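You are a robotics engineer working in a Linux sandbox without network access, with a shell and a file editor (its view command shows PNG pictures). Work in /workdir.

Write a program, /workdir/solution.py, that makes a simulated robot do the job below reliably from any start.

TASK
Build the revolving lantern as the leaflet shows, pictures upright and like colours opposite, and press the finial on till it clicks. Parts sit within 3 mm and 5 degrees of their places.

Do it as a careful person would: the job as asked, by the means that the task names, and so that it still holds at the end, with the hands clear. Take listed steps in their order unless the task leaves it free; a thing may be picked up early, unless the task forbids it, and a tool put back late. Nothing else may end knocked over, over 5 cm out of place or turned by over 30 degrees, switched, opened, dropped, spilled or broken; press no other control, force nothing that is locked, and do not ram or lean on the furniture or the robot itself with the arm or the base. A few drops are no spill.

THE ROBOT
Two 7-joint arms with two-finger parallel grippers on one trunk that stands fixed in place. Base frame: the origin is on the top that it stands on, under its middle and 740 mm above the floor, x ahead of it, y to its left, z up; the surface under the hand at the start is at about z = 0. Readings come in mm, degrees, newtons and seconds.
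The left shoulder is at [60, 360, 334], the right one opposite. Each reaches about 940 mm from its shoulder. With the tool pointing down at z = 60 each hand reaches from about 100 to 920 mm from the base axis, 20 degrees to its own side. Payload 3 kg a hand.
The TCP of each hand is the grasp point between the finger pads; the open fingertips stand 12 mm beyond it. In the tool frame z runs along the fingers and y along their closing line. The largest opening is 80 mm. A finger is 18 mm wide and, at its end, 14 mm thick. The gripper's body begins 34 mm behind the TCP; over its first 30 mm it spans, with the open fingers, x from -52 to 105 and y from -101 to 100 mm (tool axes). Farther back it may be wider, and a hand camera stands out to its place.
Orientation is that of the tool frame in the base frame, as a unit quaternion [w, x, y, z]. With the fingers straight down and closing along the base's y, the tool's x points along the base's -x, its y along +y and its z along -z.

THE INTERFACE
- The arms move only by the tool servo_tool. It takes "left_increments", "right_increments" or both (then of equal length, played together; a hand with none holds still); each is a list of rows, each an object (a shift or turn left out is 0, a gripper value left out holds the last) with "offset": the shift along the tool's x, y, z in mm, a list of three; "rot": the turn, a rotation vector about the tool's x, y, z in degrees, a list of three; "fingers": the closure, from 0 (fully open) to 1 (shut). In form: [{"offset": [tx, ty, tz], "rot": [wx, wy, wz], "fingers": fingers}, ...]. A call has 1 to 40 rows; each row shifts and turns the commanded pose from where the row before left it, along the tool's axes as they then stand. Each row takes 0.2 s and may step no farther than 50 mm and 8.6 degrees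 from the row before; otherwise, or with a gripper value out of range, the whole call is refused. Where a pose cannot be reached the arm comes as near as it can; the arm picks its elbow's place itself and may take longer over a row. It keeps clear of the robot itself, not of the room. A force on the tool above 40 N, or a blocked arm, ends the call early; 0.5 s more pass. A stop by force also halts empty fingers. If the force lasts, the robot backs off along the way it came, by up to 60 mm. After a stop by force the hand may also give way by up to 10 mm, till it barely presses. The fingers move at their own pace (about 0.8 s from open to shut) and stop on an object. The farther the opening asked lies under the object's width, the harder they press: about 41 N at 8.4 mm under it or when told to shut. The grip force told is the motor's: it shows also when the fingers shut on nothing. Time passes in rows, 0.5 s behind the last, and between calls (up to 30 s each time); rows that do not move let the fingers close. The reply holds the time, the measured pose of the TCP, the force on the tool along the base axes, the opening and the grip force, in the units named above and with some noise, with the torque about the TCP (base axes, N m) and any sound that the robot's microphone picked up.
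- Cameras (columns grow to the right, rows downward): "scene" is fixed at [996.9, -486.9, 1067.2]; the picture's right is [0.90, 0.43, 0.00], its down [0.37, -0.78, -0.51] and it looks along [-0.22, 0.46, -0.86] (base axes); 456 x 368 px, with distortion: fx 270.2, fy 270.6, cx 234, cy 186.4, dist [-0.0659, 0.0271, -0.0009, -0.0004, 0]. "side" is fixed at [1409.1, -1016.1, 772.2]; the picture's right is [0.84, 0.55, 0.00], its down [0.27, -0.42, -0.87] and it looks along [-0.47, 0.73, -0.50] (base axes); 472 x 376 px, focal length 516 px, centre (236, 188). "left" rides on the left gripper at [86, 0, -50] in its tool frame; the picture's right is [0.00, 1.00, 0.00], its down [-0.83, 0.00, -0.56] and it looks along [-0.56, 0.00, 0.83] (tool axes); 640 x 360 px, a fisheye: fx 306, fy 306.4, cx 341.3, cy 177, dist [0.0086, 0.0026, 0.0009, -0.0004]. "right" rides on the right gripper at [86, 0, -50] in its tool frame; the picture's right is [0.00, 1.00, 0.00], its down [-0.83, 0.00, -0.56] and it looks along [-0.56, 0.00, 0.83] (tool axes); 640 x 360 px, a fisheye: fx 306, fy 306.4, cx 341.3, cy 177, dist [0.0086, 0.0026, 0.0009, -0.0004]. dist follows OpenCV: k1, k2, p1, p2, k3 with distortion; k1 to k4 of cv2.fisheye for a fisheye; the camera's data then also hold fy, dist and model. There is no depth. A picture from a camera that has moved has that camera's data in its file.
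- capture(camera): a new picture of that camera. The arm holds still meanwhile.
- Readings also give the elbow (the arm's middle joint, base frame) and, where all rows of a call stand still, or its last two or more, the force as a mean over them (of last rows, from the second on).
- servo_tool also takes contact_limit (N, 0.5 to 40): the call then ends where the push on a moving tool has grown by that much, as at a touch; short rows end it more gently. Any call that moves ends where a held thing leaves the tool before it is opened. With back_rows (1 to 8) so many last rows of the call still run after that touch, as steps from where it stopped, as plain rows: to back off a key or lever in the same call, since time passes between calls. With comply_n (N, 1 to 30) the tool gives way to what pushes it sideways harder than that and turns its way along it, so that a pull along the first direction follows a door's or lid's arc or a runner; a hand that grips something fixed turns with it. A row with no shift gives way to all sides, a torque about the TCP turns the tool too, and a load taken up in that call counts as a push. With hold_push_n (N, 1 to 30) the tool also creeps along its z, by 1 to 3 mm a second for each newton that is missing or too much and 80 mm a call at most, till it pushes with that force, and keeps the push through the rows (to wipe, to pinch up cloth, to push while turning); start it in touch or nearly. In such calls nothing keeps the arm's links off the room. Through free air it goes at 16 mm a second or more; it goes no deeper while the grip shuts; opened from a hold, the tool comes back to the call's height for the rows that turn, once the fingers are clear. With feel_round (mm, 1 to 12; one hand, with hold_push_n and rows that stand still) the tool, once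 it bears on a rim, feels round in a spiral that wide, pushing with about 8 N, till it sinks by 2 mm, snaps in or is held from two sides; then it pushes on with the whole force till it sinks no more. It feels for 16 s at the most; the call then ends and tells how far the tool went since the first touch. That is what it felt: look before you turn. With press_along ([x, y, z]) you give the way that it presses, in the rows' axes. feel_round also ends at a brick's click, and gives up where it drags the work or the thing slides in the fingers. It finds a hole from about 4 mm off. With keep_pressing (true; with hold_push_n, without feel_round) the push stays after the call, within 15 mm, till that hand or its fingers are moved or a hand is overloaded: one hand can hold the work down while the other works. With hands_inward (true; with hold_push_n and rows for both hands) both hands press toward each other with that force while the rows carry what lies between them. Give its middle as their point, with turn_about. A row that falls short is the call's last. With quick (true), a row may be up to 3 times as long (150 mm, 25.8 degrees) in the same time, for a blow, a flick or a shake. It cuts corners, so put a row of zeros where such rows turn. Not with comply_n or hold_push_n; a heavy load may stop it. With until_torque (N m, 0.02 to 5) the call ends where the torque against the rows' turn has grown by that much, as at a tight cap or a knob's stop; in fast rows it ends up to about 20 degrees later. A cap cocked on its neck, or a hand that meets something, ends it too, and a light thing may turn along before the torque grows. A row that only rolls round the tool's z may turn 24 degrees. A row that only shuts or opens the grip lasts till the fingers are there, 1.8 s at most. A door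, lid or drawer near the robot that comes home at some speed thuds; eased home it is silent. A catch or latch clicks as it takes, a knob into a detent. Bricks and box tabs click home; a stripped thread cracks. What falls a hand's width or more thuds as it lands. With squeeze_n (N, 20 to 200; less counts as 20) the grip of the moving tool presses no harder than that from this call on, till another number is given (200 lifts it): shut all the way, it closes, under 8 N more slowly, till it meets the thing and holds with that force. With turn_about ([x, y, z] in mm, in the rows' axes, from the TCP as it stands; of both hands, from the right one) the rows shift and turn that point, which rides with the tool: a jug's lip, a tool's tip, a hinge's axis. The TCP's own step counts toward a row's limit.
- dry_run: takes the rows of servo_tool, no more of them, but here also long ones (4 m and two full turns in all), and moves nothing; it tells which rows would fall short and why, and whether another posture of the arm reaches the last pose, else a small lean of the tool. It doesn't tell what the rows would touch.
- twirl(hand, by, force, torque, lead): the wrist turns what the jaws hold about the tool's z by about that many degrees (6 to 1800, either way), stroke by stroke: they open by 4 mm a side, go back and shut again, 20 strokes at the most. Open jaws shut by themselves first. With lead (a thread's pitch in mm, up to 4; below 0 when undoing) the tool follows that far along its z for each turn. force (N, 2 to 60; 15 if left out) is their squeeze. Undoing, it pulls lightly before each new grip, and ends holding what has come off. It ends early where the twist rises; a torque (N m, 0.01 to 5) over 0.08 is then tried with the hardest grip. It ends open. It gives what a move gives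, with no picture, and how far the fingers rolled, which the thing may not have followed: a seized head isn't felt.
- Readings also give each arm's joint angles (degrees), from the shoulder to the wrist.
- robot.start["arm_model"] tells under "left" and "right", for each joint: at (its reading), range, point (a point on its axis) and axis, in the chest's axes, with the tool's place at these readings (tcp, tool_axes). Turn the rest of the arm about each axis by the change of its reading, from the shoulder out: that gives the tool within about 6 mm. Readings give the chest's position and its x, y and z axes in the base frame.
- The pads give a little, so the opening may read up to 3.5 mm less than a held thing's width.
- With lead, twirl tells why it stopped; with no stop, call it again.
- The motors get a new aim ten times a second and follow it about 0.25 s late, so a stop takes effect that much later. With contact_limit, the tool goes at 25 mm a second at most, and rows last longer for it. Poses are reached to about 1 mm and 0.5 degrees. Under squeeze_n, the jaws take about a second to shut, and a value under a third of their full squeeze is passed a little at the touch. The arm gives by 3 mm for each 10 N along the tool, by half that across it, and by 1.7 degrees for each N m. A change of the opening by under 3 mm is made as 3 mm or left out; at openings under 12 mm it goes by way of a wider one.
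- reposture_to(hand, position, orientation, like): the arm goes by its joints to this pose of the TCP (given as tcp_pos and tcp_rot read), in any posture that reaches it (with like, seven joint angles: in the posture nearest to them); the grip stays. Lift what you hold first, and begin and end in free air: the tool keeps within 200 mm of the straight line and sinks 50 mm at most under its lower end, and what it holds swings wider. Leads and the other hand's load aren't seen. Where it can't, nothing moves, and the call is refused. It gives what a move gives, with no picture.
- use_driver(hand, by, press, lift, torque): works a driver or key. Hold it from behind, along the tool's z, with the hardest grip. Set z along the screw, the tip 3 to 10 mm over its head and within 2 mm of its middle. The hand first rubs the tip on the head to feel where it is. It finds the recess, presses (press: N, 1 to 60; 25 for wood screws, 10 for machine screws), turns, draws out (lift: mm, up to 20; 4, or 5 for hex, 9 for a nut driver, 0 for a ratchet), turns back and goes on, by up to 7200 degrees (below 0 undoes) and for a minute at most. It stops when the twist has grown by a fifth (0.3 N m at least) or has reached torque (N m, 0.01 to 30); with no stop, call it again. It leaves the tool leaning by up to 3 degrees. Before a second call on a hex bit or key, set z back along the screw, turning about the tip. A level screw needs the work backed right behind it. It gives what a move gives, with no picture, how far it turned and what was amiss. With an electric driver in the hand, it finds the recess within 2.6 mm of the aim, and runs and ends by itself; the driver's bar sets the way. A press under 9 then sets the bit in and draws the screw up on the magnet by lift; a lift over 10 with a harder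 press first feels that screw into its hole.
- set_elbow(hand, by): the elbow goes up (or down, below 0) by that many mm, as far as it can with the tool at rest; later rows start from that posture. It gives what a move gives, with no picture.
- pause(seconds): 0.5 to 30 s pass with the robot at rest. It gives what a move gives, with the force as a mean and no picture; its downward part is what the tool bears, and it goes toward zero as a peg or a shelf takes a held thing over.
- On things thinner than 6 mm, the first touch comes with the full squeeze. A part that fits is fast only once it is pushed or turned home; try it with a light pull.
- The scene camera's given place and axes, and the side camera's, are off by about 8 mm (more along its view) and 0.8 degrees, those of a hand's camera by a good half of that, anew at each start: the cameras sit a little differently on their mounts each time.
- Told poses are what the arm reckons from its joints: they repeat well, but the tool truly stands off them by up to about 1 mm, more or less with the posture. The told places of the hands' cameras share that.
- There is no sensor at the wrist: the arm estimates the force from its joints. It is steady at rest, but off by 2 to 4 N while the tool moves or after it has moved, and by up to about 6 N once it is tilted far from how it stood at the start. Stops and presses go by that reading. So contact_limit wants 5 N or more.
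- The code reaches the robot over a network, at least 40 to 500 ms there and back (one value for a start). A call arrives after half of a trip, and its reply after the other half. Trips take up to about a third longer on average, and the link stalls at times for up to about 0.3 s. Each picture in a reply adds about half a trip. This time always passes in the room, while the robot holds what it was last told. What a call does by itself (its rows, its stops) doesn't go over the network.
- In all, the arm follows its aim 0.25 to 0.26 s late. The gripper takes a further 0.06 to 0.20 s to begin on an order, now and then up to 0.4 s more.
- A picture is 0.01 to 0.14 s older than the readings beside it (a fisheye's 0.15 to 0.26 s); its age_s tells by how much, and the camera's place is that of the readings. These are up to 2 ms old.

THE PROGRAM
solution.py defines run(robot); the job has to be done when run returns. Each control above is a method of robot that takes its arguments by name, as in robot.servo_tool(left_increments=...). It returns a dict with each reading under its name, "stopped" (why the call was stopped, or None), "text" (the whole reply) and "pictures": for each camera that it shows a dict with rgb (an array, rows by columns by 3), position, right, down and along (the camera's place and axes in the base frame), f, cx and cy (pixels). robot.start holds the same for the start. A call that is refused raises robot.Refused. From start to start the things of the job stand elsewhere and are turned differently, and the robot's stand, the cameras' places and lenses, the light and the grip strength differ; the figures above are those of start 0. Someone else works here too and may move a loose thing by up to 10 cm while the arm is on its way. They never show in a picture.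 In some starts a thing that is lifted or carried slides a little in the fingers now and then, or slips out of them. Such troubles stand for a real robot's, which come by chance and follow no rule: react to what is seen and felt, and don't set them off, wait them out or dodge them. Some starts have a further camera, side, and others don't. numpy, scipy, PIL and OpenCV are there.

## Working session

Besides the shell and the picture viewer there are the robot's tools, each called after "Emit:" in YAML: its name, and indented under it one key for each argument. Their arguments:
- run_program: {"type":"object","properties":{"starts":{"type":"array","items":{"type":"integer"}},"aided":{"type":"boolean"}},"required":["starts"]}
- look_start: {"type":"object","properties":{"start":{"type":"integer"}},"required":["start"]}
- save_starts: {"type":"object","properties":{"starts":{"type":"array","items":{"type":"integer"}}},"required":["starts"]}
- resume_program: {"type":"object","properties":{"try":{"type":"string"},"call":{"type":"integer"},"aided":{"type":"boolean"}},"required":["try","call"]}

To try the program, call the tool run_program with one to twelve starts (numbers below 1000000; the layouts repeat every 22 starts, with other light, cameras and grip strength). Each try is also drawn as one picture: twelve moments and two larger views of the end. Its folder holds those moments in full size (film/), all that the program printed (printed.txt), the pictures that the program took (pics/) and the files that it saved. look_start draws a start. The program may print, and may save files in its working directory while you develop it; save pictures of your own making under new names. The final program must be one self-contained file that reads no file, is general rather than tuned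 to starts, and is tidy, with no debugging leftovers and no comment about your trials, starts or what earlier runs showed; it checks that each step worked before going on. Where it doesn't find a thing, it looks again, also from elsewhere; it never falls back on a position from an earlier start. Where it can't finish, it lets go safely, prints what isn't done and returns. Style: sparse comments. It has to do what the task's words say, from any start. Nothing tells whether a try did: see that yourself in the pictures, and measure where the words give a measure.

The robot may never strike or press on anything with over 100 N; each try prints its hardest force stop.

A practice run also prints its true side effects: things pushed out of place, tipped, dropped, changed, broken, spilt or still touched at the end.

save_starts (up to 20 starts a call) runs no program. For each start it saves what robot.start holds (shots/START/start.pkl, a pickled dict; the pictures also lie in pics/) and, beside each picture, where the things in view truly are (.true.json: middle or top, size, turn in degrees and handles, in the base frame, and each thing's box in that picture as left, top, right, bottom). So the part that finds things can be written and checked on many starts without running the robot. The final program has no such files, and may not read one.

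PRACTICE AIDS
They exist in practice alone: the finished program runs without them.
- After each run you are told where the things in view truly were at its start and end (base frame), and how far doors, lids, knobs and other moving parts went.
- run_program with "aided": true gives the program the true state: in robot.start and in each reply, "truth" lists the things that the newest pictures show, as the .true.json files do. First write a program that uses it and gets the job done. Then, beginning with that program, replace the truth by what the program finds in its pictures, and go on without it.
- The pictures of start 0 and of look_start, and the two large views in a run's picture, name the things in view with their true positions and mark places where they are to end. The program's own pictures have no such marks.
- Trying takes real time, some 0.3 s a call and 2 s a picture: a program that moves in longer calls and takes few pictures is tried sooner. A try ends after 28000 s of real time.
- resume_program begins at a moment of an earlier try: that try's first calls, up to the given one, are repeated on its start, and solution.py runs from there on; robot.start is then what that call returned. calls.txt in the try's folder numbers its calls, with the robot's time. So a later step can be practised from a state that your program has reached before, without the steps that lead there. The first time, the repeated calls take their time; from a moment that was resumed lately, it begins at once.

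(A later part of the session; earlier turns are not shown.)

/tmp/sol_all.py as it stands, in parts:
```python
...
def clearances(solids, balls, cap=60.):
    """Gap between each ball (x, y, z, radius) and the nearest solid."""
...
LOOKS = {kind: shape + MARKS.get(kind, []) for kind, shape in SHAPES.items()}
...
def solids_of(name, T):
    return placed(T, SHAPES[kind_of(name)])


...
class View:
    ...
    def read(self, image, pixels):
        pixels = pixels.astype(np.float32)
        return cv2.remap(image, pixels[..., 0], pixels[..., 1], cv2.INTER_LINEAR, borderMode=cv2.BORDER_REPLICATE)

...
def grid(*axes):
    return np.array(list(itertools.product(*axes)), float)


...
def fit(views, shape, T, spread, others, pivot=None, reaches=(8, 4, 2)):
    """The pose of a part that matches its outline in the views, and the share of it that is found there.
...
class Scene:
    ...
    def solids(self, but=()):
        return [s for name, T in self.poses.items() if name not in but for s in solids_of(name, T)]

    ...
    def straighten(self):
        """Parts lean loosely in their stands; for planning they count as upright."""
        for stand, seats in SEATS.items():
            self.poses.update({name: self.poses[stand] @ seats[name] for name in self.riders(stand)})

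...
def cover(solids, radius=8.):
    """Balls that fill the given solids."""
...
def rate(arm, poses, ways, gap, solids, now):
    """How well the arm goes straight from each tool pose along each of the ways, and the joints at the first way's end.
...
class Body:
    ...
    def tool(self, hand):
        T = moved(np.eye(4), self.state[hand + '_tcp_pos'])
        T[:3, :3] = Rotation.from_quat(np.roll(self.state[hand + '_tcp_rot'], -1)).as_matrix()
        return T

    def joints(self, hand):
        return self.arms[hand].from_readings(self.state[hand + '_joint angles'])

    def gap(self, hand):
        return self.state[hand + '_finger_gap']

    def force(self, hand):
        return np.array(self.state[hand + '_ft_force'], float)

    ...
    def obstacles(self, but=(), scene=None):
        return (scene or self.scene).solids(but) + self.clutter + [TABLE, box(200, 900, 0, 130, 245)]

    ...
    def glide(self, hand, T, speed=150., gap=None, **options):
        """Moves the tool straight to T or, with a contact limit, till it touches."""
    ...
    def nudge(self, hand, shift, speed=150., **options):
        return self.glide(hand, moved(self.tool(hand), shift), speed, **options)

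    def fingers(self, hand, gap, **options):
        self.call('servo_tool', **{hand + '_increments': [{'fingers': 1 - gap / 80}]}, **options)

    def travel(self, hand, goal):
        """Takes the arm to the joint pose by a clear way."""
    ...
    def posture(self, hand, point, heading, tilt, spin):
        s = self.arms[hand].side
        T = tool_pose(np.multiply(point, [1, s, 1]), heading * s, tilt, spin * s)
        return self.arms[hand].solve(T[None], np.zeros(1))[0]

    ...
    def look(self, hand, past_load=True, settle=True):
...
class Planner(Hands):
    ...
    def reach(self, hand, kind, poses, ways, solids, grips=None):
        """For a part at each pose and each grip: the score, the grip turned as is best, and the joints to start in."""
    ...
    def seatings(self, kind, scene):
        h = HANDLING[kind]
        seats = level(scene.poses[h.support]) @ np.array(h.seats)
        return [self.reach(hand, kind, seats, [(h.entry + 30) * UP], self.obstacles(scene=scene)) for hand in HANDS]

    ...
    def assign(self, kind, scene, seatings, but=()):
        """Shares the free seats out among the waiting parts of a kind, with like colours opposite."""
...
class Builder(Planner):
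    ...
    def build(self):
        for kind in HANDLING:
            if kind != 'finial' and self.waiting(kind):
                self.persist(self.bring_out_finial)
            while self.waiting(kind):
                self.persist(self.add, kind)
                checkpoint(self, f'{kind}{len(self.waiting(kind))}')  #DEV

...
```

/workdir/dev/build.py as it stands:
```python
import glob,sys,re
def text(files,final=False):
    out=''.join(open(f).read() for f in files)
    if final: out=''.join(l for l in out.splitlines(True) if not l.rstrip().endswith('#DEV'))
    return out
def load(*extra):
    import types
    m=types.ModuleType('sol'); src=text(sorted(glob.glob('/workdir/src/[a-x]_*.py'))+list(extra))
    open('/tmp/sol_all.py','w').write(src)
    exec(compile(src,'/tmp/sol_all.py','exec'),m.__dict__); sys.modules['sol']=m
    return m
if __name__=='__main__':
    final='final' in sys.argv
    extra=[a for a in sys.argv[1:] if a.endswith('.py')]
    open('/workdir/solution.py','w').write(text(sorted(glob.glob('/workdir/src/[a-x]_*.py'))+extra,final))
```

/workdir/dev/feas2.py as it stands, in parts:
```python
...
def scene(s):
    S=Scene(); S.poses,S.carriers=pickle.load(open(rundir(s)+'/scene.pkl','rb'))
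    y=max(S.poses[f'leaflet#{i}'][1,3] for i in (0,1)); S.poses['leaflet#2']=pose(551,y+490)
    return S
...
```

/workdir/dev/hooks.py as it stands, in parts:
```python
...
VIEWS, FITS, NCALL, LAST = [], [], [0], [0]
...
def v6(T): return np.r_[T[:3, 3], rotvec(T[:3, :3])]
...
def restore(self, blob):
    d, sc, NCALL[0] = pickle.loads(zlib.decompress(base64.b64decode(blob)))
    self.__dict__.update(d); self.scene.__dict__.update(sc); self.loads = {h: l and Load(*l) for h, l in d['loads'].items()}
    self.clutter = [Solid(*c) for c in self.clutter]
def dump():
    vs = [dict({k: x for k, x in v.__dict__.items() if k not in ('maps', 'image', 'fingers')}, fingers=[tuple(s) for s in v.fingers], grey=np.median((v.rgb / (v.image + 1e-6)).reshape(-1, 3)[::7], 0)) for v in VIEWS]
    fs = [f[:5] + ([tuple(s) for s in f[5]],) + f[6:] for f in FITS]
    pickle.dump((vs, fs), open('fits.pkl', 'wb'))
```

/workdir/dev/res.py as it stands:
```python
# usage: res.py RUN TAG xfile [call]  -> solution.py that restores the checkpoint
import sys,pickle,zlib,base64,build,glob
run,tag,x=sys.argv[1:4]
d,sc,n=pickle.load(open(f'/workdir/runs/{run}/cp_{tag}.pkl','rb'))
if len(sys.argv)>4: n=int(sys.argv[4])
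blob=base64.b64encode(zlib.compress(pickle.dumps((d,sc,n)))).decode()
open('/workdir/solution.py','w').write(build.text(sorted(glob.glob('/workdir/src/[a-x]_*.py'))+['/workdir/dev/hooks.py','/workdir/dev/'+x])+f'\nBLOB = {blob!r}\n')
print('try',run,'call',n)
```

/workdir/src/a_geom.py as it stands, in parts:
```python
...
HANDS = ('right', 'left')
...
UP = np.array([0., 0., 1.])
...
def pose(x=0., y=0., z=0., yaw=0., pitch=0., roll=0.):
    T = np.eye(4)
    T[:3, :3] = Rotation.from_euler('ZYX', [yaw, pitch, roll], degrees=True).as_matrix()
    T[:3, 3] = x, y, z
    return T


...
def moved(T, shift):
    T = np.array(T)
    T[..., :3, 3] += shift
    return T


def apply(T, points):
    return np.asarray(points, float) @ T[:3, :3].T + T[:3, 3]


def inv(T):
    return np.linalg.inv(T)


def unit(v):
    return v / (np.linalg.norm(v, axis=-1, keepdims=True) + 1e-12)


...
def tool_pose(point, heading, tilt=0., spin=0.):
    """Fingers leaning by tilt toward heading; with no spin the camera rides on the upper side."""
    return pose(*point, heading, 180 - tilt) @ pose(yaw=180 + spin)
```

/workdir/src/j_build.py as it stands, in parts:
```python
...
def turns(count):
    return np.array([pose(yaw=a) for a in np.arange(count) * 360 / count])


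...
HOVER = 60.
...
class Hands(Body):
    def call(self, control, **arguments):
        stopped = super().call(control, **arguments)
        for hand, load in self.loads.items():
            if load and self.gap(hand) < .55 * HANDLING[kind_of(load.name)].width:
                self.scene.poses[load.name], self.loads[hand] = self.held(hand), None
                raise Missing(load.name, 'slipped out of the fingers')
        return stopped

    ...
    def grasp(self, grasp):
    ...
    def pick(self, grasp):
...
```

View /workdir/runs/048_start46/film.png

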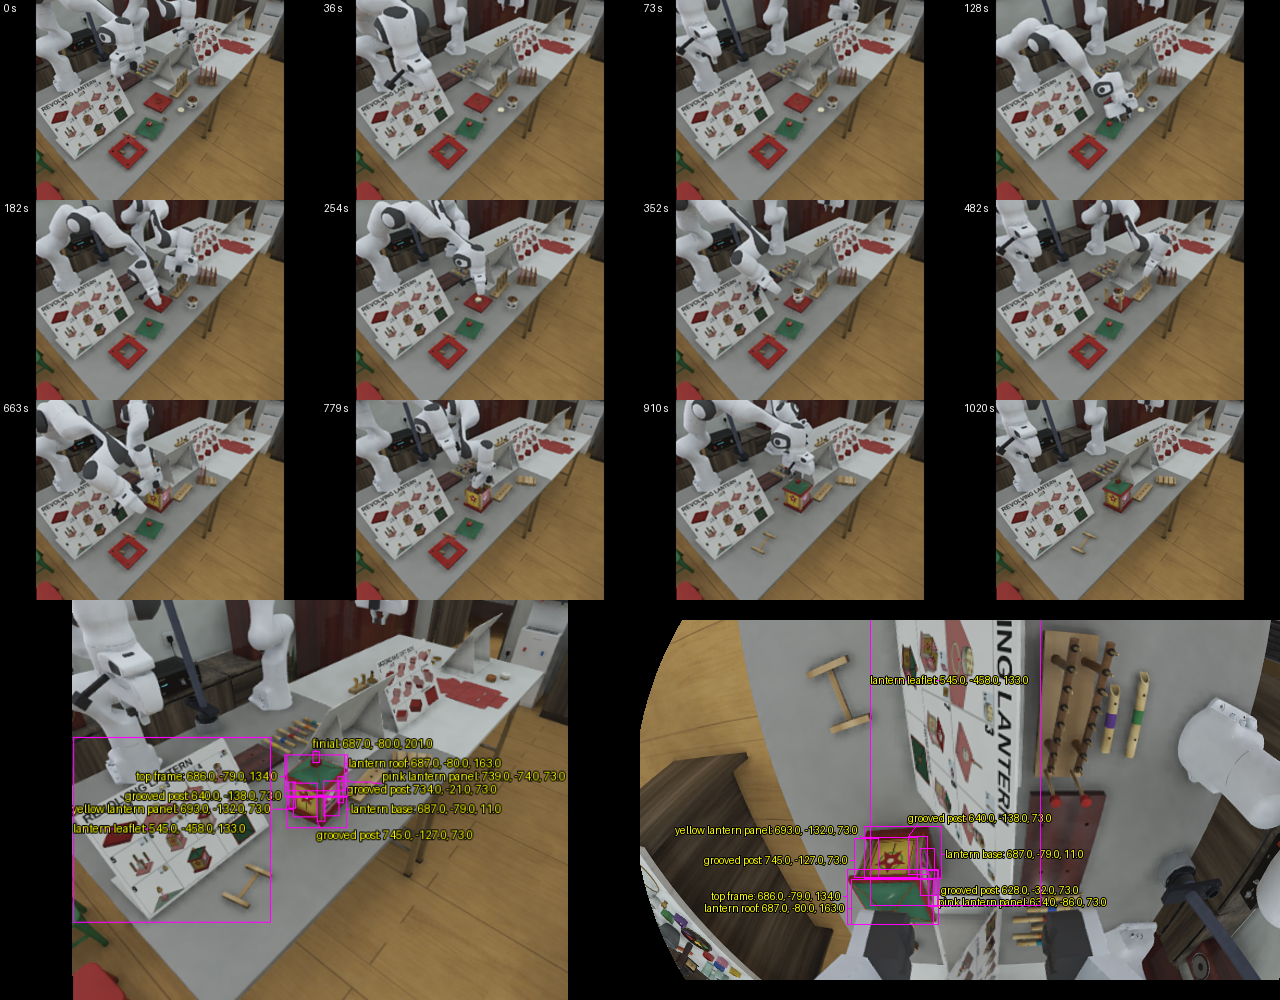

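```bash
cd /workdir/dev; cat > x8.py <<'E'
def truth(b, hand, word='panel'):
    r = b.robot.capture(camera=hand); NCALL[0] += 1
    return [t for t in r.get('truth') or [] if word in t['name']]
def run(robot):
    b=Builder(robot); restore(b,BLOB)
    try:
        b.scene.straighten()
        plans=b.assign('panel',b.scene,b.seatings('panel',b.scene)); plan=[p for p in plans if p.grasp.name=='panel#1'][0]
        h=plan.grasp.hand; name='panel#1'; b.pick(plan.grasp)
        T=pose(850,190,0,0); r=b.reach(h,'panel',[T],[HOVER*UP],b.obstacles(),turns(2)@inv(b.loads[h].in_hand))
        k=r.scores[0].argmax(); T=T@turns(2)[k]; b.travel(h,r.starts[0,k])
        G=inv(b.loads[h].in_hand)
        b.glide(h,pose(850,190,3,roll=20)@turns(2)[k]@G,40)
        b.loads[h]=None; b.fingers(h,80); b.nudge(h,80*UP,60)
        b.travel(h,b.posture(h,(800,-120,300),0,10,0)); 
        ts=truth(b,h); print([t for t in ts if t['centre'][2]<10])
        t=[t for t in ts if t['centre'][2]<10][0]
        P=pose(*t['centre'])@pose(roll=90)@pose(z=-54.5)
        v=b.look(h); piv=pose(*t['centre'])
        P,s=fit([v],LOOKS['panel'],P,[5,5,0,0,0,10],b.scene.solids(),piv); print(s,v6(P))
        for squeeze,chord in ((20,16),(40,16),(20,40),(40,40),(20,60)):
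            c=apply(P,(0,0,54.5)); cs=apply(P,[(48,0,0),(-48,0,0),(48,0,109),(-48,0,109)]); i=cs[:,0].argmin()
            d=unit(apply(P,[(-np.sign(apply(inv(P),cs[i])[0]),0,1 if i<2 else -1)])[0]-P[:3,3])
            p=cs[i]+d*(chord/2-9); p[2]=12.6
            goal=tool_pose(p,np.degrees(np.arctan2(d[1],d[0])))
            b.glide(h,moved(goal,40*UP),100,gap=min(80,chord+24)); b.glide(h,goal,25,contact_limit=6)
            b.fingers(h,0,squeeze_n=squeeze); g=b.gap(h); b.call('pause',seconds=1); g2=b.gap(h)
            try: b.nudge(h,30*UP,20)
            except Failed as e: print(e)
            b.call('pause',seconds=1); v=b.look(h); t=[(t['centre'],t.get('tilt')) for t in truth(b,h) if t['centre'][2]<50 and 'stand' not in t['name']]
            print(squeeze,chord,g,g2,b.gap(h),t)
            if b.gap(h)>3: b.nudge(h,-28*UP,20,contact_limit=6)
            b.fingers(h,80); b.travel(h,b.posture(h,(800,-120,300),0,10,0)); v=b.look(h)
            t=[t for t in truth(b,h) if t['centre'][2]<10][0]; P=moved(P,np.array(t['centre'])-c)
            P,s=fit([v],LOOKS['panel'],P,[5,5,0,0,0,10],b.scene.solids(),pose(*t['centre']),(14,8,4,2)); print(s,v6(P))
    except Exception: print(traceback.format_exc()[-600:])
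    finally: dump()
E
python res.py 048_start46 post0 x8.py
```

```text
try 048_start46 call 341
```

Emit:
resume_program:
  try: "048_start46"
  call: 341
  aided: true

```text
start 46: the program ran to its end; ended at 710 s after 96 calls; force stops 0; side effects: none; picture: runs/050_start46/film.png
truly, at the start (base frame, mm): lantern base middle [687.0, -79.0, 11.0], turned 96.0 degrees; lantern light middle [847.0, -47.0, 9.0], turned -130.0 degrees; spindle middle [728.0, 48.0, 47.0], turned 98.0 degrees; paper drum middle [868.0, 45.0, 36.0], turned -163.0 degrees; grooved post middle [723.0, 87.0, 73.0], turned 98.0 degrees; grooved post middle [717.0, 127.0, 73.0], turned 98.0 degrees; grooved post middle [712.0, 167.0, 73.0], turned 98.0 degrees; grooved post middle [707.0, 206.0, 73.0], turned 98.0 degrees; yellow lantern panel middle [859.0, 366.0, 63.0], turned 120.0 degrees; pink lantern panel middle [830.0, 349.0, 63.0], turned 120.0 degrees; yellow lantern panel middle [797.0, 330.0, 63.0], turned 120.0 degrees; pink lantern panel middle [765.0, 311.0, 63.0], turned 120.0 degrees; top frame middle [815.0, -462.0, 14.0], turned 92.0 degrees; lantern roof middle [794.0, -278.0, 31.0], turned 14.0 degrees; finial middle [812.0, -167.0, 9.0], turned 159.0 degrees; xylophone leaflet middle [559.0, 280.0, 133.0], turned -90.0 degrees
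truly, at the end (base frame, mm): lantern base middle [687.0, -79.0, 11.0], turned 96.0 degrees; lantern light middle [688.0, -79.0, 27.0], turned -107.0 degrees; spindle middle [688.0, -79.0, 65.0], turned 51.0 degrees; paper drum middle [688.0, -78.0, 87.0], turned 172.0 degrees; grooved post middle [745.0, -126.0, 73.0], turned 96.0 degrees; grooved post middle [734.0, -21.0, 73.0], turned -175.0 degrees; grooved post middle [640.0, -137.0, 73.0], turned 96.0 degrees; grooved post middle [629.0, -32.0, 73.0], turned 96.0 degrees; yellow lantern panel middle [859.0, 366.0, 63.0], turned 120.0 degrees; pink lantern panel middle [849.0, 147.0, 2.0], turned -180.0 degrees; yellow lantern panel middle [797.0, 330.0, 63.0], turned 120.0 degrees; pink lantern panel middle [764.0, 311.0, 63.0], turned 120.0 degrees; top frame middle [815.0, -462.0, 14.0], turned 92.0 degrees; lantern roof middle [794.0, -278.0, 31.0], turned 14.0 degrees; finial middle [555.0, -149.0, 9.0], turned 9.0 degrees; post stand middle [756.0, 119.0, 9.0], turned 97.0 degrees
[{'name': 'pink lantern panel', 'centre': [849.0, 147.0, 2.0], 'size': [96.0, 4.0, 109.0], 'yaw': -180.0, 'tilt': 90, 'foot_top_z': [0.0, 4.0]}]
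0.7053714258150319 [848.34 201.74   2.    90.     0.2    0.2 ]
20 16 0.0 0.0 0.0 [([849.0, 147.0, 2.0], 90)]
0.7366282814903792 [848.36 201.98   2.    90.     0.2    0.2 ]
40 16 0.0 0.0 0.0 [([849.0, 147.0, 2.0], 90)]
0.7241867133973721 [848.05 201.85   2.    90.     0.44   0.44]
20 40 0.0 0.0 0.0 [([849.0, 147.0, 2.0], 90)]
0.6866771154053198 [847.9  201.71   2.    90.     0.23   0.23]
40 40 0.0 0.0 0.0 [([849.0, 147.0, 2.0], 90)]
0.6810039690708823 [848.03 202.02   2.    90.     0.37   0.37]
20 60 0.0 0.0 0.0 [([849.0, 147.0, 2.0], 90)]
0.7095160997656348 [848.29 201.93   2.    90.     0.34   0.34]
```

```bash
cd /workdir; grep -n -E "servo|fit" runs/050_start46/log.txt | sed -n 22,50p | cut -c1-190; ls runs/050_start46/film
```

```text
29:  [348 565.9] servo l  p[832.1 350.2 137.6] F[-0.7  2.4  0.1] M[-0.18  0.06  0.1 ] g14.9  
30:  [349 567.8] servo l {'contact_limit': 8} p[831.5 349.4 111.1] F[ 1.1  1.5 -0.8] M[-0.11  0.25  0.14] g14.9  
31:  [350 569.0] servo l  p[827.8 346.5 110.9] F[ 0.3  1.3 -2.6] M[-0.16  0.09 -0.08] g14.9  
32:  [351 570.2] servo l  p[827.9 346.7 110.7] F[ 0.4  1.3 -2.5] M[-0.15  0.07 -0.08] g4.0  
33:  [352 572.0] servo l  p[827.9 346.8 135. ] F[ 0.7  2.2 -2.6] M[-0.36  0.04  0.02] g4.0  
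34:  [353 573.4] servo l  p[828.3 347.3 169.7] F[ 1.3  1.6 -1.8] M[-0.12  0.4   0.02] g4.0  
41:  [359 584.5] servo l  p[850.5 154.1 100.1] F[ 2.7  1.9 -3.2] M[-0.08  0.19  0.03] g4.0  
42:  [360 586.1] servo l  p[850.4 154.1  99.9] F[ 2.8  1.9 -3.3] M[-0.08  0.2   0.02] g80.0  
43:  [361 588.4] servo l  p[850.6 154.2 180.4] F[ 0.5  3.1 -2. ] M[-0.33 -0.15 -0.02] g80.0  
50:  fit 20 panel v[1] share 0.71 d[-0.42  0.24 -0.   -0.   -0.    0.25] at [848.34 201.74   2.  ] yaw 0.3 lean 90.0
51:  [368 601.1] servo l  p[800.2 202.5  53.3] F[1.7 1.8 0.1] M[-0.29  0.12  0.37] g39.9  
52:  [369 603.2] servo l {'contact_limit': 6} p[799.2 202.   30.3] F[ 2.6  2.5 -1.6] M[-0.34  0.29 -0.03] g39.9 stopped in row 7 (left hand): the arm was blocked; the commanded pose is no EX
53:  [370 605.4] servo l {'squeeze_n': 20} p[799.5 201.9  30.7] F[ 2.6  2.5 -1.5] M[-0.33  0.28 -0.03] g0.0  
55:  [372 609.6] servo l  p[799.8 202.   60.3] F[ 0.9  0.8 -2.4] M[-0.16  0.14  0.13] g0.0  
59:  [377 615.4] servo l  p[799.8 202.   60.4] F[ 0.9  0.8 -2.3] M[-0.15  0.15  0.12] g79.8  
64:  fit 21 panel v[3] share 0.74 d[-0.4   0.48 -0.   -0.   -0.   -0.  ] at [848.36 201.98   2.  ] yaw 0.3 lean 90.0
65:  [382 623.5] servo l  p[799.3 203.5  52.9] F[ 1.3  2.2 -0.3] M[-0.21  0.12  0.07] g40.3  
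66:  [383 626.0] servo l {'contact_limit': 6} p[800.9 202.2  30.4] F[0.3 1.6 0.1] M[-0.19  0.2   0.14] g40.5 stopped in row 8 (left hand): the force on the tool changed by as much as w EXTRA
67:  [384 627.4] servo l {'squeeze_n': 40} p[799.5 202.5  30.3] F[ 0.5  1.8 -1.4] M[-0.19  0.16  0.16] g0.0  
69:  [386 631.6] servo l  p[799.7 202.9  60.1] F[-0.2  2.9 -1.6] M[-0.25 -0.06  0.05] g0.0  
73:  [391 637.4] servo l  p[799.7 202.8  59.9] F[-0.3  2.9 -1.6] M[-0.24 -0.07  0.06] g79.8  
78:  fit 22 panel v[5] share 0.72 d[-0.42  0.35 -0.   -0.   -0.    0.3 ] at [848.05 201.85   2.  ] yaw 0.6 lean 90.0
79:  [396 645.4] servo l  p[808.2 192.3  51.9] F[ 0.5  2.  -1.7] M[-0.44  0.11  0.09] g63.6  
80:  [397 647.5] servo l {'contact_limit': 6} p[808.6 192.9  30.1] F[ 1.7  1.3 -1.1] M[-0.2   0.24  0.11] g63.6 stopped in row 7 (left hand): the force on the tool changed by as much as w 
81:  [398 650.3] servo l {'squeeze_n': 20} p[808.  193.2  29.4] F[ 2.6  0.8 -2.7] M[-0.11  0.21  0.17] g0.0  
83:  [400 654.6] servo l  p[807.7 193.7  59.6] F[ 1.2  1.2 -0.4] M[-0.24  0.12  0.2 ] g0.0  
87:  [405 660.1] servo l  p[807.7 193.5  59.5] F[ 1.2  1.1 -0.6] M[-0.23  0.13  0.2 ] g79.6  
92:  fit 23 panel v[7] share 0.69 d[-0.82  0.21 -0.   -0.   -0.   -0.26] at [847.9  201.71   2.  ] yaw 0.3 lean 90.0
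93:  [410 668.0] servo l  p[808.5 192.3  52.7] F[ 3.4  3.4 -0.3] M[-0.42  0.31  0.19] g65.7  
00_0s.png
01_24s.png
02_61s.png
03_86s.png
04_128s.png
05_182s.png
06_227s.png
07_317s.png
08_390s.png
09_482s.png
10_660s.png
11_710s.png
```

View /workdir/runs/050_start46/film.png

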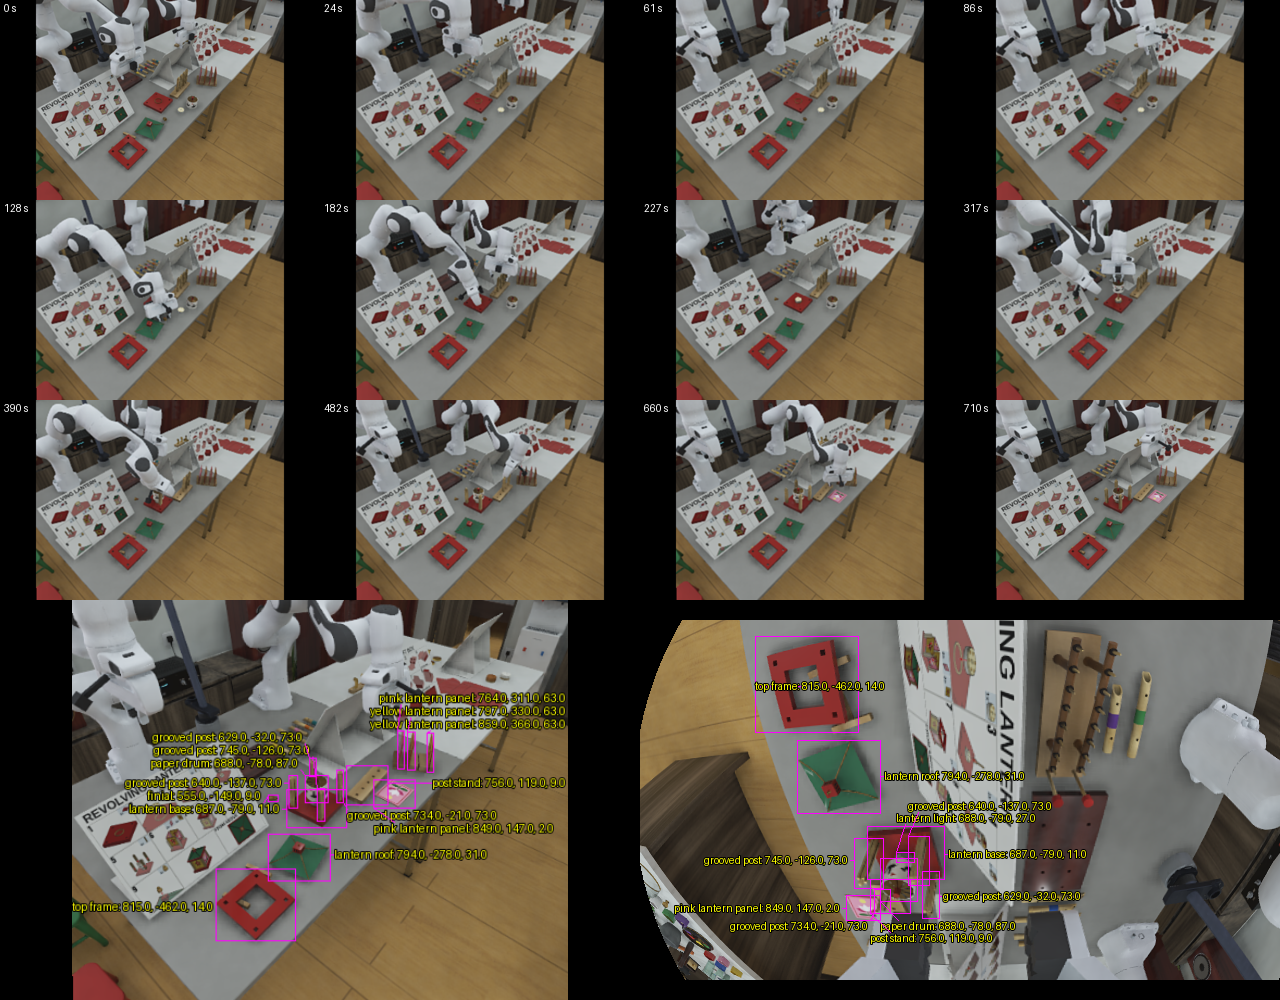

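```bash
cd /workdir/dev; cat > x8.py <<'E'
def truth(b, hand, word='panel'):
    r = b.robot.capture(camera=hand); NCALL[0] += 1
    return [t for t in r.get('truth') or [] if word in t['name']]
def run(robot):
    b=Builder(robot); restore(b,BLOB)
    try:
        b.scene.straighten()
        plans=b.assign('panel',b.scene,b.seatings('panel',b.scene)); plan=[p for p in plans if p.grasp.name=='panel#1'][0]
        h=plan.grasp.hand; name='panel#1'; b.pick(plan.grasp)
        T=pose(850,190,0,0); r=b.reach(h,'panel',[T],[HOVER*UP],b.obstacles(),turns(2)@inv(b.loads[h].in_hand))
        k=r.scores[0].argmax(); T=T@turns(2)[k]; b.travel(h,r.starts[0,k])
        G=inv(b.loads[h].in_hand)
        b.glide(h,pose(850,190,3,roll=20)@turns(2)[k]@G,40)
        b.loads[h]=None; b.fingers(h,80); b.nudge(h,80*UP,60)
        b.travel(h,b.posture(h,(800,-120,300),0,10,0)); 
        t=[t for t in truth(b,h) if t['centre'][2]<10][0]
        P=pose(*t['centre'])@pose(roll=90)@pose(z=-54.5)
        v=b.look(h); piv=pose(*t['centre'])
        P,s=fit([v],LOOKS['panel'],P,[5,5,0,0,0,10],b.scene.solids(),piv); print(s,v6(P))
        for squeeze,chord in ((20,16),(40,16),(20,40),(40,40),(20,60)):
            c=apply(P,(0,0,54.5)); goals=[]
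            for x,z,tilt in grid((-1,1),(-1,1),(-30,-20,-10,0)):
                d=P[:3,:3]@unit(np.array([-x,0,-z])); p=apply(P,(48*x,0,54.5+54.5*z))+d*chord/2; p[2]=.3
                goals.append(tool_pose(p,np.degrees(np.arctan2(d[1],d[0])),tilt)@pose(9,0,-12))
            goals=np.array(goals); goals=np.vstack([goals,goals@pose(yaw=180)]); gap=min(80,chord+24)
            sc,st=rate(b.arms[h],moved(goals,2*UP),[40*UP],gap,b.obstacles(),b.joints(h)); k=sc.argmax(); goal=goals[k]; print('corner',k,sc[k].round(2),goal[:3,3].round(1))
            if not sc[k]: continue
            b.fingers(h,gap); b.travel(h,st[k]); b.glide(h,moved(goal,10*UP),40); b.glide(h,moved(goal,-1*UP),10,contact_limit=6); print(b.tool(h)[:3,3],b.force(h))
            b.fingers(h,0,squeeze_n=squeeze); g=b.gap(h); b.call('pause',seconds=1); g2=b.gap(h)
            b.nudge(h,30*UP,20,contact_limit=20)
            b.call('pause',seconds=1); v=b.look(h); t=[(t['centre'],t.get('tilt')) for t in truth(b,h) if t['centre'][2]<50 and 'stand' not in t['name']]
            print(squeeze,chord,g,g2,b.gap(h),t)
            if b.gap(h)>3: b.nudge(h,-28*UP,20,contact_limit=6)
            b.fingers(h,gap); b.nudge(h,40*UP,60); b.travel(h,b.posture(h,(800,-120,300),0,10,0)); v=b.look(h)
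            t=[t for t in truth(b,h) if t['centre'][2]<10][0]; P=moved(P,np.array(t['centre'])-c)
            P,s=fit([v],LOOKS['panel'],P,[5,5,0,0,0,10],b.scene.solids(),pose(*t['centre']),(14,8,4,2)); print(round(s,2),v6(P))
    except Exception: print(traceback.format_exc()[-600:])
    finally: dump()
E
python res.py 048_start46 post0 x8.py
```

```text
try 048_start46 call 341
```

Emit:
resume_program:
  try: "048_start46"
  call: 341
  aided: true

```text
start 46: the program ran to its end; ended at 598 s after 25 calls; force stops 0; side effects: none; picture: runs/051_start46/film.png
truly, at the start (base frame, mm): lantern base middle [687.0, -79.0, 11.0], turned 96.0 degrees; lantern light middle [847.0, -47.0, 9.0], turned -130.0 degrees; spindle middle [728.0, 48.0, 47.0], turned 98.0 degrees; paper drum middle [868.0, 45.0, 36.0], turned -163.0 degrees; grooved post middle [723.0, 87.0, 73.0], turned 98.0 degrees; grooved post middle [717.0, 127.0, 73.0], turned 98.0 degrees; grooved post middle [712.0, 167.0, 73.0], turned 98.0 degrees; grooved post middle [707.0, 206.0, 73.0], turned 98.0 degrees; yellow lantern panel middle [859.0, 366.0, 63.0], turned 120.0 degrees; pink lantern panel middle [830.0, 349.0, 63.0], turned 120.0 degrees; yellow lantern panel middle [797.0, 330.0, 63.0], turned 120.0 degrees; pink lantern panel middle [765.0, 311.0, 63.0], turned 120.0 degrees; top frame middle [815.0, -462.0, 14.0], turned 92.0 degrees; lantern roof middle [794.0, -278.0, 31.0], turned 14.0 degrees; finial middle [812.0, -167.0, 9.0], turned 159.0 degrees; xylophone leaflet middle [559.0, 280.0, 133.0], turned -90.0 degrees
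truly, at the end (base frame, mm): lantern base middle [687.0, -79.0, 11.0], turned 96.0 degrees; lantern light middle [688.0, -79.0, 27.0], turned -107.0 degrees; paper drum middle [688.0, -78.0, 87.0], turned 172.0 degrees; grooved post middle [745.0, -126.0, 73.0], turned 96.0 degrees; grooved post middle [734.0, -21.0, 73.0], turned -175.0 degrees; grooved post middle [640.0, -137.0, 73.0], turned 96.0 degrees; grooved post middle [629.0, -32.0, 73.0], turned 96.0 degrees; yellow lantern panel middle [858.0, 366.0, 63.0], turned 121.0 degrees; pink lantern panel middle [851.0, 149.0, 2.0], turned -179.0 degrees; yellow lantern panel middle [795.0, 328.0, 63.0], turned 121.0 degrees; pink lantern panel middle [764.0, 310.0, 63.0], turned 121.0 degrees; top frame middle [815.0, -462.0, 14.0], turned 92.0 degrees; lantern roof middle [794.0, -278.0, 31.0], turned 14.0 degrees; finial middle [555.0, -149.0, 9.0], turned 9.0 degrees; post stand middle [751.0, 114.0, 9.0], turned 97.0 degrees; lantern leaflet middle [545.0, -458.0, 133.0], turned 91.0 degrees
0.7265117371907381 [850.2  203.89   2.    90.     0.38   0.38]
corner 0 0.0 [817.7 188.2   6.2]
corner 0 0.0 [817.7 188.2   6.2]
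corner 0 0.0 [826.3 179.8   6.2]
corner 0 0.0 [826.3 179.8   6.2]
corner 0 0.0 [833.4 172.8   6.2]
```

```bash
cd /workdir/dev; sed -i 's/@pose(9,0,-12)/@pose(-9,0,-12)/' x8.py; python res.py 048_start46 post0 x8.py
```

```text
try 048_start46 call 341
```

Emit:
resume_program:
  try: "048_start46"
  call: 341
  aided: true

```text
start 46: the program ran to its end; ended at 598 s after 25 calls; force stops 0; side effects: none; picture: runs/052_start46/film.png
truly, at the start (base frame, mm): lantern base middle [687.0, -79.0, 11.0], turned 96.0 degrees; lantern light middle [847.0, -47.0, 9.0], turned -130.0 degrees; spindle middle [728.0, 48.0, 47.0], turned 98.0 degrees; paper drum middle [868.0, 45.0, 36.0], turned -163.0 degrees; grooved post middle [723.0, 87.0, 73.0], turned 98.0 degrees; grooved post middle [717.0, 127.0, 73.0], turned 98.0 degrees; grooved post middle [712.0, 167.0, 73.0], turned 98.0 degrees; grooved post middle [707.0, 206.0, 73.0], turned 98.0 degrees; yellow lantern panel middle [859.0, 366.0, 63.0], turned 120.0 degrees; pink lantern panel middle [830.0, 349.0, 63.0], turned 120.0 degrees; yellow lantern panel middle [797.0, 330.0, 63.0], turned 120.0 degrees; pink lantern panel middle [765.0, 311.0, 63.0], turned 120.0 degrees; top frame middle [815.0, -462.0, 14.0], turned 92.0 degrees; lantern roof middle [794.0, -278.0, 31.0], turned 14.0 degrees; finial middle [812.0, -167.0, 9.0], turned 159.0 degrees; xylophone leaflet middle [559.0, 280.0, 133.0], turned -90.0 degrees
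truly, at the end (base frame, mm): lantern base middle [687.0, -79.0, 11.0], turned 96.0 degrees; lantern light middle [688.0, -79.0, 27.0], turned -107.0 degrees; paper drum middle [688.0, -78.0, 87.0], turned 172.0 degrees; grooved post middle [745.0, -126.0, 73.0], turned 96.0 degrees; grooved post middle [734.0, -21.0, 73.0], turned -175.0 degrees; grooved post middle [640.0, -137.0, 73.0], turned 96.0 degrees; grooved post middle [629.0, -32.0, 73.0], turned 96.0 degrees; yellow lantern panel middle [860.0, 366.0, 63.0], turned 120.0 degrees; pink lantern panel middle [849.0, 148.0, 2.0], turned -180.0 degrees; yellow lantern panel middle [793.0, 328.0, 63.0], turned 120.0 degrees; pink lantern panel middle [760.0, 309.0, 63.0], turned 120.0 degrees; top frame middle [815.0, -462.0, 14.0], turned 92.0 degrees; lantern roof middle [794.0, -278.0, 31.0], turned 14.0 degrees; finial middle [555.0, -149.0, 9.0], turned 9.0 degrees; post stand middle [751.0, 114.0, 9.0], turned 97.0 degrees; lantern leaflet middle [545.0, -458.0, 133.0], turned 91.0 degrees
0.7043693956827196 [848.68 202.6    2.    90.     0.14   0.14]
corner 0 0.0 [805.1 198.1  15.2]
corner 0 0.0 [805.1 198.1  15.2]
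corner 0 0.0 [813.6 189.6  15.2]
corner 0 0.0 [813.6 189.6  15.2]
corner 0 0.0 [820.7 182.6  15.2]
```

```bash
cd /workdir/dev; cat > cpb.py <<'E'
import build,sys,pickle,zlib,base64
build.load('/workdir/dev/hooks.py')
import sol
from sol import *
sol.log=lambda *a: None
class Rob:
    class Refused(Exception): pass
def builder(run,tag,cls=None):
    r=Rob(); r.start=pickle.load(open(f'/workdir/shots/{int(run.split("start")[1])%22}/start.pkl','rb')); b=(cls or Builder)(r)
    restore(b,base64.b64encode(zlib.compress(open(f'/workdir/runs/{run}/cp_{tag}.pkl','rb').read()))); return b
E
cat > t50.py <<'E'
from cpb import *
b=builder('048_start46','post0'); del b.scene.poses['panel#1']
print({n:T[:3,3].round() for n,T in b.scene.poses.items() if 'stand' in n})
for cx,cy in ((849,148),(849,60),(849,0),(830,-130),(600,-200)):
  P=pose(cx,cy,2)@pose(roll=90)@pose(z=-54.5); chord=16; goals=[]
  for x,z,tilt in grid((-1,1),(-1,1),(-30,-20,-10,0)):
    d=P[:3,:3]@unit(np.array([-x,0,-z])); p=apply(P,(48*x,0,54.5+54.5*z))+d*chord/2; p[2]=.3
    goals.append(tool_pose(p,np.degrees(np.arctan2(d[1],d[0])),tilt)@pose(-9,0,-12))
  goals=np.array(goals); goals=np.vstack([goals,goals@pose(yaw=180)])
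  for h in HANDS:
    sc,st=rate(b.arms[h],moved(goals,2*UP),[40*UP],40,b.obstacles(),b.joints(h)); print(cx,cy,h,sc.round(1))
print([c.pose[:2,3] for c in b.clutter])
E
python t50.py
```

```text
{'post stand': array([750., 114.,  -0.]), 'panel stand': array([811., 339.,  -0.])}
849 148 right [0. 0. 0. 0. 0. 0. 0. 0. 0. 0. 0. 0. 0. 0. 0. 0. 0. 0. 0. 0. 0. 0. 0. 0. 0. 0. 0. 0. 0. 0. 0. 0.]
849 148 left [0. 0. 0. 0. 0. 0. 0. 0. 0. 0. 0. 0. 0. 0. 0. 0. 0. 0. 0. 0. 0. 0. 0. 0. 0. 0. 0. 0. 0. 0. 0. 0.]
849 60 right [0. 0. 0. 0. 0. 0. 0. 0. 0. 0. 0. 0. 0. 0. 0. 0. 0. 0. 0. 0. 0. 0. 0. 0. 0. 0. 0. 0. 0. 0. 0. 0.]
849 60 left [0. 0. 0. 0. 0. 0. 0. 0. 0. 0. 0. 0. 0. 0. 0. 0. 0. 0. 0. 0. 0. 0. 0. 0. 0. 0. 0. 0. 0. 0. 0. 0.]
849 0 right [0. 0. 0. 0. 0. 0. 0. 0. 0. 0. 0. 0. 0. 0. 0. 0. 0. 0. 0. 0. 0. 0. 0. 0. 0. 0. 0. 0. 0. 0. 0. 0.]
849 0 left [0. 0. 0. 0. 0. 0. 0. 0. 0. 0. 0. 0. 0. 0. 0. 0. 0. 0. 0. 0. 0. 0. 0. 0. 0. 0. 0. 0. 0. 0. 0. 0.]
830 -130 right [0. 0. 0. 0. 0. 0. 0. 0. 0. 0. 0. 0. 0. 0. 0. 0. 0. 0. 0. 0. 0. 0. 0. 0. 0. 0. 0. 0. 0. 0. 0. 0.]
830 -130 left [0. 0. 0. 0. 0. 0. 0. 0. 0. 0. 0. 0. 0. 0. 0. 0. 0. 0. 0. 0. 0. 0. 0. 0. 0. 0. 0. 0. 0. 0. 0. 0.]
600 -200 right [0.  0.  0.  0.8 0.  0.  0.  0.  0.  0.  0.  0.  0.  0.  0.  0.  0.  0.  0.4 0.9 0.  0.  0.  0.  0.  0.  0.  0.  0.  0.  0.  0. ]
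600 -200 left [0.  0.  0.3 0.9 0.  0.  0.  0.  0.  0.  0.  0.  0.  0.  0.  0.  0.  0.  0.  0.9 0.  0.  0.  0.  0.  0.  0.  0.  0.  0.  0.  0. ]
[array([592., 544.]), array([592., 560.]), array([608., 544.]), array([608., 560.]), array([ 704., -400.]), array([ 704., -384.]), array([ 720., -400.]), array([ 720., -384.]), array([ 736., -496.]), array([ 736., -384.]), array([ 752., -384.]), array([ 768., -384.]), array([ 784., -480.]), array([ 800., -480.])]
```

```bash
cd /workdir/dev; cat > t50.py <<'E'
from cpb import *
b=builder('048_start46','post0'); del b.scene.poses['panel#1']
for cx in (560,620,680,740,800,860):
 row=[]
 for cy in range(-600,701,50):
  P=pose(cx,cy,2)@pose(roll=90)@pose(z=-54.5); chord=16; goals=[]
  if clearances(b.scene.solids()+b.clutter,cover(solids_of('panel',P))).min()<3: row.append(' . '); continue
  for x,z,tilt in grid((-1,1),(-1,1),(-30,-20,-10,0,10)):
    d=P[:3,:3]@unit(np.array([-x,0,-z])); p=apply(P,(48*x,0,54.5+54.5*z))+d*chord/2; p[2]=.3
    goals.append(tool_pose(p,np.degrees(np.arctan2(d[1],d[0])),tilt)@pose(-9,0,-12))
  goals=np.array(goals); goals=np.vstack([goals,goals@pose(yaw=180)])
  s=[rate(b.arms[h],moved(goals,4*UP),[40*UP],40,b.obstacles(),b.joints(h))[0].max() for h in HANDS]
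  row.append(f'{int(s[0]*10)}{int(s[1]*10)} ')
 print(cx,''.join(row))
E
python t50.py
```

```text
560  .  .  .  .  .  .  .  .  .  .  .  .  .  .  .  .  .  .  .  .  .  .  .  .  . 09 09 
620  .  .  .  .  .  .  .  .  .  .  .  .  .  .  .  .  .  .  .  .  .  .  .  .  . 09 09 
680  .  .  .  .  .  .  .  .  .  .  .  .  .  .  .  .  .  .  .  .  .  .  .  . 09 09 09 
740 90  .  .  .  .  .  .  .  .  .  .  .  .  .  .  .  .  .  .  .  . 08 08 09 09 09 09 
800 90  .  .  .  .  .  .  .  .  .  .  .  .  .  .  .  .  .  .  .  .  . 08 09 09 09 07 
860 00  .  .  .  .  .  .  .  . 00 00 00 00 00 00 05 04  .  .  .  .  . 09 08 07 02 05 
```

```bash
cd /workdir/dev; sed -i 's/pose(850,190,0,0)/pose(740,580,0,0)/; s/pose(850,190,3,roll=20)/pose(740,580,3,roll=20)/; s/(800,-120,300),0,10,0/(690,-540,300),0,10,0/g; s/moved(goals,2\*UP)/moved(goals,4*UP)/' x8.py; python res.py 048_start46 post0 x8.py
```

```text
try 048_start46 call 341
```

Emit:
resume_program:
  try: "048_start46"
  call: 341
  aided: true

```text
start 46: the program ran to its end; ended at 584 s after 17 calls; force stops 0; side effects: none; picture: runs/053_start46/film.png
truly, at the start (base frame, mm): lantern base middle [687.0, -79.0, 11.0], turned 96.0 degrees; lantern light middle [847.0, -47.0, 9.0], turned -130.0 degrees; spindle middle [728.0, 48.0, 47.0], turned 98.0 degrees; paper drum middle [868.0, 45.0, 36.0], turned -163.0 degrees; grooved post middle [723.0, 87.0, 73.0], turned 98.0 degrees; grooved post middle [717.0, 127.0, 73.0], turned 98.0 degrees; grooved post middle [712.0, 167.0, 73.0], turned 98.0 degrees; grooved post middle [707.0, 206.0, 73.0], turned 98.0 degrees; yellow lantern panel middle [859.0, 366.0, 63.0], turned 120.0 degrees; pink lantern panel middle [830.0, 349.0, 63.0], turned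 120.0 degrees; yellow lantern panel middle [797.0, 330.0, 63.0], turned 120.0 degrees; pink lantern panel middle [765.0, 311.0, 63.0], turned 120.0 degrees; top frame middle [815.0, -462.0, 14.0], turned 92.0 degrees; lantern roof middle [794.0, -278.0, 31.0], turned 14.0 degrees; finial middle [812.0, -167.0, 9.0], turned 159.0 degrees; xylophone leaflet middle [559.0, 280.0, 133.0], turned -90.0 degrees
truly, at the end (base frame, mm): lantern base middle [687.0, -79.0, 11.0], turned 96.0 degrees; lantern light middle [688.0, -79.0, 27.0], turned -107.0 degrees; spindle middle [688.0, -79.0, 65.0], turned 51.0 degrees; paper drum middle [688.0, -78.0, 87.0], turned 172.0 degrees; grooved post middle [745.0, -126.0, 73.0], turned 96.0 degrees; grooved post middle [734.0, -21.0, 73.0], turned -175.0 degrees; grooved post middle [640.0, -137.0, 73.0], turned 96.0 degrees; grooved post middle [629.0, -32.0, 73.0], turned 96.0 degrees; yellow lantern panel middle [859.0, 366.0, 63.0], turned 120.0 degrees; pink lantern panel middle [782.0, 597.0, 2.0], turned 23.0 degrees; yellow lantern panel middle [797.0, 330.0, 63.0], turned 120.0 degrees; pink lantern panel middle [764.0, 311.0, 63.0], turned 120.0 degrees; top frame middle [815.0, -462.0, 14.0], turned 92.0 degrees; lantern roof middle [794.0, -278.0, 31.0], turned 14.0 degrees; finial middle [555.0, -149.0, 9.0], turned 9.0 degrees; gift box leaflet middle [551.0, 720.0, 133.0], turned 90.0 degrees
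ravel(h,r.starts[0,k])
                                             ~~~~~~~~^^^^^^^^^^^^^^^^^
  File "solution.py", line 1063, in travel
    self.swing(hand, q)
    ~~~~~~~~~~^^^^^^^^^
  File "solution.py", line 1069, in swing
    stopped = self.call('reposture_to', hand=hand, position=T[:3, 3].tolist(), like=self.arms[hand].to_readings(q),
                        orientation=np.roll(Rotation.from_matrix(T[:3, :3]).as_quat(), 1).tolist())
  File "solution.py", line 1220, in call
    raise Missing(load.name, 'slipped out of the fingers')
<run_path>.Missing: the panel slipped out of the fingers
```

```bash
cd /workdir; tail -25 runs/053_start46/log.txt | cut -c1-220; tail -3 runs/053_start46/text.txt | cut -c1-600; grep SCENE runs/048_start46/log.txt | grep -o "leaflet#[0-9]': ([^)]*)"
```

```text
  fit 8 panel v[0] share 0.00 d[-0. -0. -0. -0. -0. -0.] at [827.17 347.92   8.  ] yaw 120.3 lean 5.0
  fit 9 panel v[0] share 0.80 d[-0.3   0.13 -0.   -2.34 -0.   -0.1 ] at [827.21 347.59   8.01] yaw 120.2 lean 2.7
  fit 10 panel v[0] share 0.64 d[-0.17 -0.01 -0.    0.48 -0.   -0.09] at [830.72 349.8    8.  ] yaw 120.2 lean 0.5
  fit 11 panel v[0] share 0.10 d[ 0.07 -0.18 -0.    1.1   0.   -0.12] at [830.75 350.08   8.01] yaw 120.1 lean 1.4
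  fit 12 panel v[0] share 0.64 d[-0.09  0.2  -0.   -1.91 -0.   -0.09] at [830.5  349.76   8.01] yaw 120.2 lean 0.6
  fit 13 panel v[0] share 0.06 d[-0.14 -0.28  0.    2.27 -0.   -0.18] at [830.94 349.96   8.02] yaw 120.1 lean 2.7
  fit 14 panel v[0] share 0.04 d[-0.07  0.25  0.   -1.41 -0.   -0.16] at [830.45 349.75   8.02] yaw 120.1 lean 3.6
  fit 15 panel v[0] share 0.00 d[ 0.  0. -0. -0. -0.  0.] at [823.72 345.9    8.  ] yaw 120.3 lean 0.0
  fit 16 panel v[0] share 0.00 d[-0. -0. -0. -0. -0. -0.] at [823.72 345.9    8.  ] yaw 120.3 lean 2.5
  fit 17 panel v[0] share 0.69 d[-0.4  -0.21  0.    2.08 -0.   -0.17] at [824.1  345.67   7.99] yaw 120.1 lean 4.6
  fit 18 panel v[0] share 0.02 d[-0.    0.08  0.   -0.97 -0.    0.04] at [823.65 345.86   7.99] yaw 120.3 lean 6.0
  fit 19 panel v[0] share 0.69 d[-0.45 -0.02  0.   -0.31  0.   -0.19] at [823.96 345.52   8.  ] yaw 120.1 lean 4.7
  [348 567.2] servo l  p[831.3 351.1 138. ] F[ 2.   0.7 -1.8] M[-0.22  0.22 -0.04] g14.9  
  [349 569.2] servo l {'contact_limit': 8} p[831.4 349.7 111.1] F[ 0.1  1.  -3.1] M[-0.11  0.1   0.12] g14.9  
  [350 570.4] servo l  p[826.2 347.3 109.1] F[ 0.9  1.2 -1.5] M[-0.35  0.14  0.14] g14.9  
  [351 571.6] servo l  p[826.9 347.7 110.7] F[ 0.4  1.9 -0.1] M[-0.41  0.11  0.2 ] g4.0  
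  [352 573.5] servo l  p[826.9 347.7 134.4] F[ 1.1  1.5 -2. ] M[-0.18  0.35  0.  ] g4.0  
  [353 574.9] servo l  p[826.6 347.5 169.3] F[ 1.7  1.7 -0.1] M[-0.31  0.31  0.07] g4.0  
ROUTE left 25 4
  [354 576.8] repos l  p[827.5 355.7 234.4] F[ 1.8  2.6 -1.9] M[-0.41  0.28  0.04] g4.0  
  [355 578.5] repos l  p[762.8 304.6 311. ] F[ 0.5  1.7 -0.8] M[-0.27  0.16  0.03] g4.0  
  [356 580.5] repos l  p[781.8 470.9 264.3] F[-0.2  0.  -3.1] M[-0.15  0.12 -0.08] g4.0  
  [357 582.4] repos l  p[732.6 643.  219.9] F[ 1.1 -0.4 -0.7] M[-0.08  0.18  0.1 ] g4.0  
  [358 583.9] repos l  p[737.9 607.3 184.1] F[ 1.9  3.8 -3.7] M[-0.49  0.15  0.28] g0.0 stopped (left hand): the held thing left the tool; the commanded pose is no 
NOTE posture [ 2. -0.  1.  4. -0. -2. -8.]
chest position: [0.2, 0.0, 333.8]
chest axes: [[1.0, 0.0, -0.0002], [0.0, 1.0, 0.0], [0.0002, 0.0, 1.0]]
stopped (left hand): the held thing left the tool; the commanded pose is now the measured one
leaflet#0': ([542.2, -459.2, 0.0], np.float64(1.4)
leaflet#1': ([558.1, 280.4, 0.0], np.float64(179.9)
```

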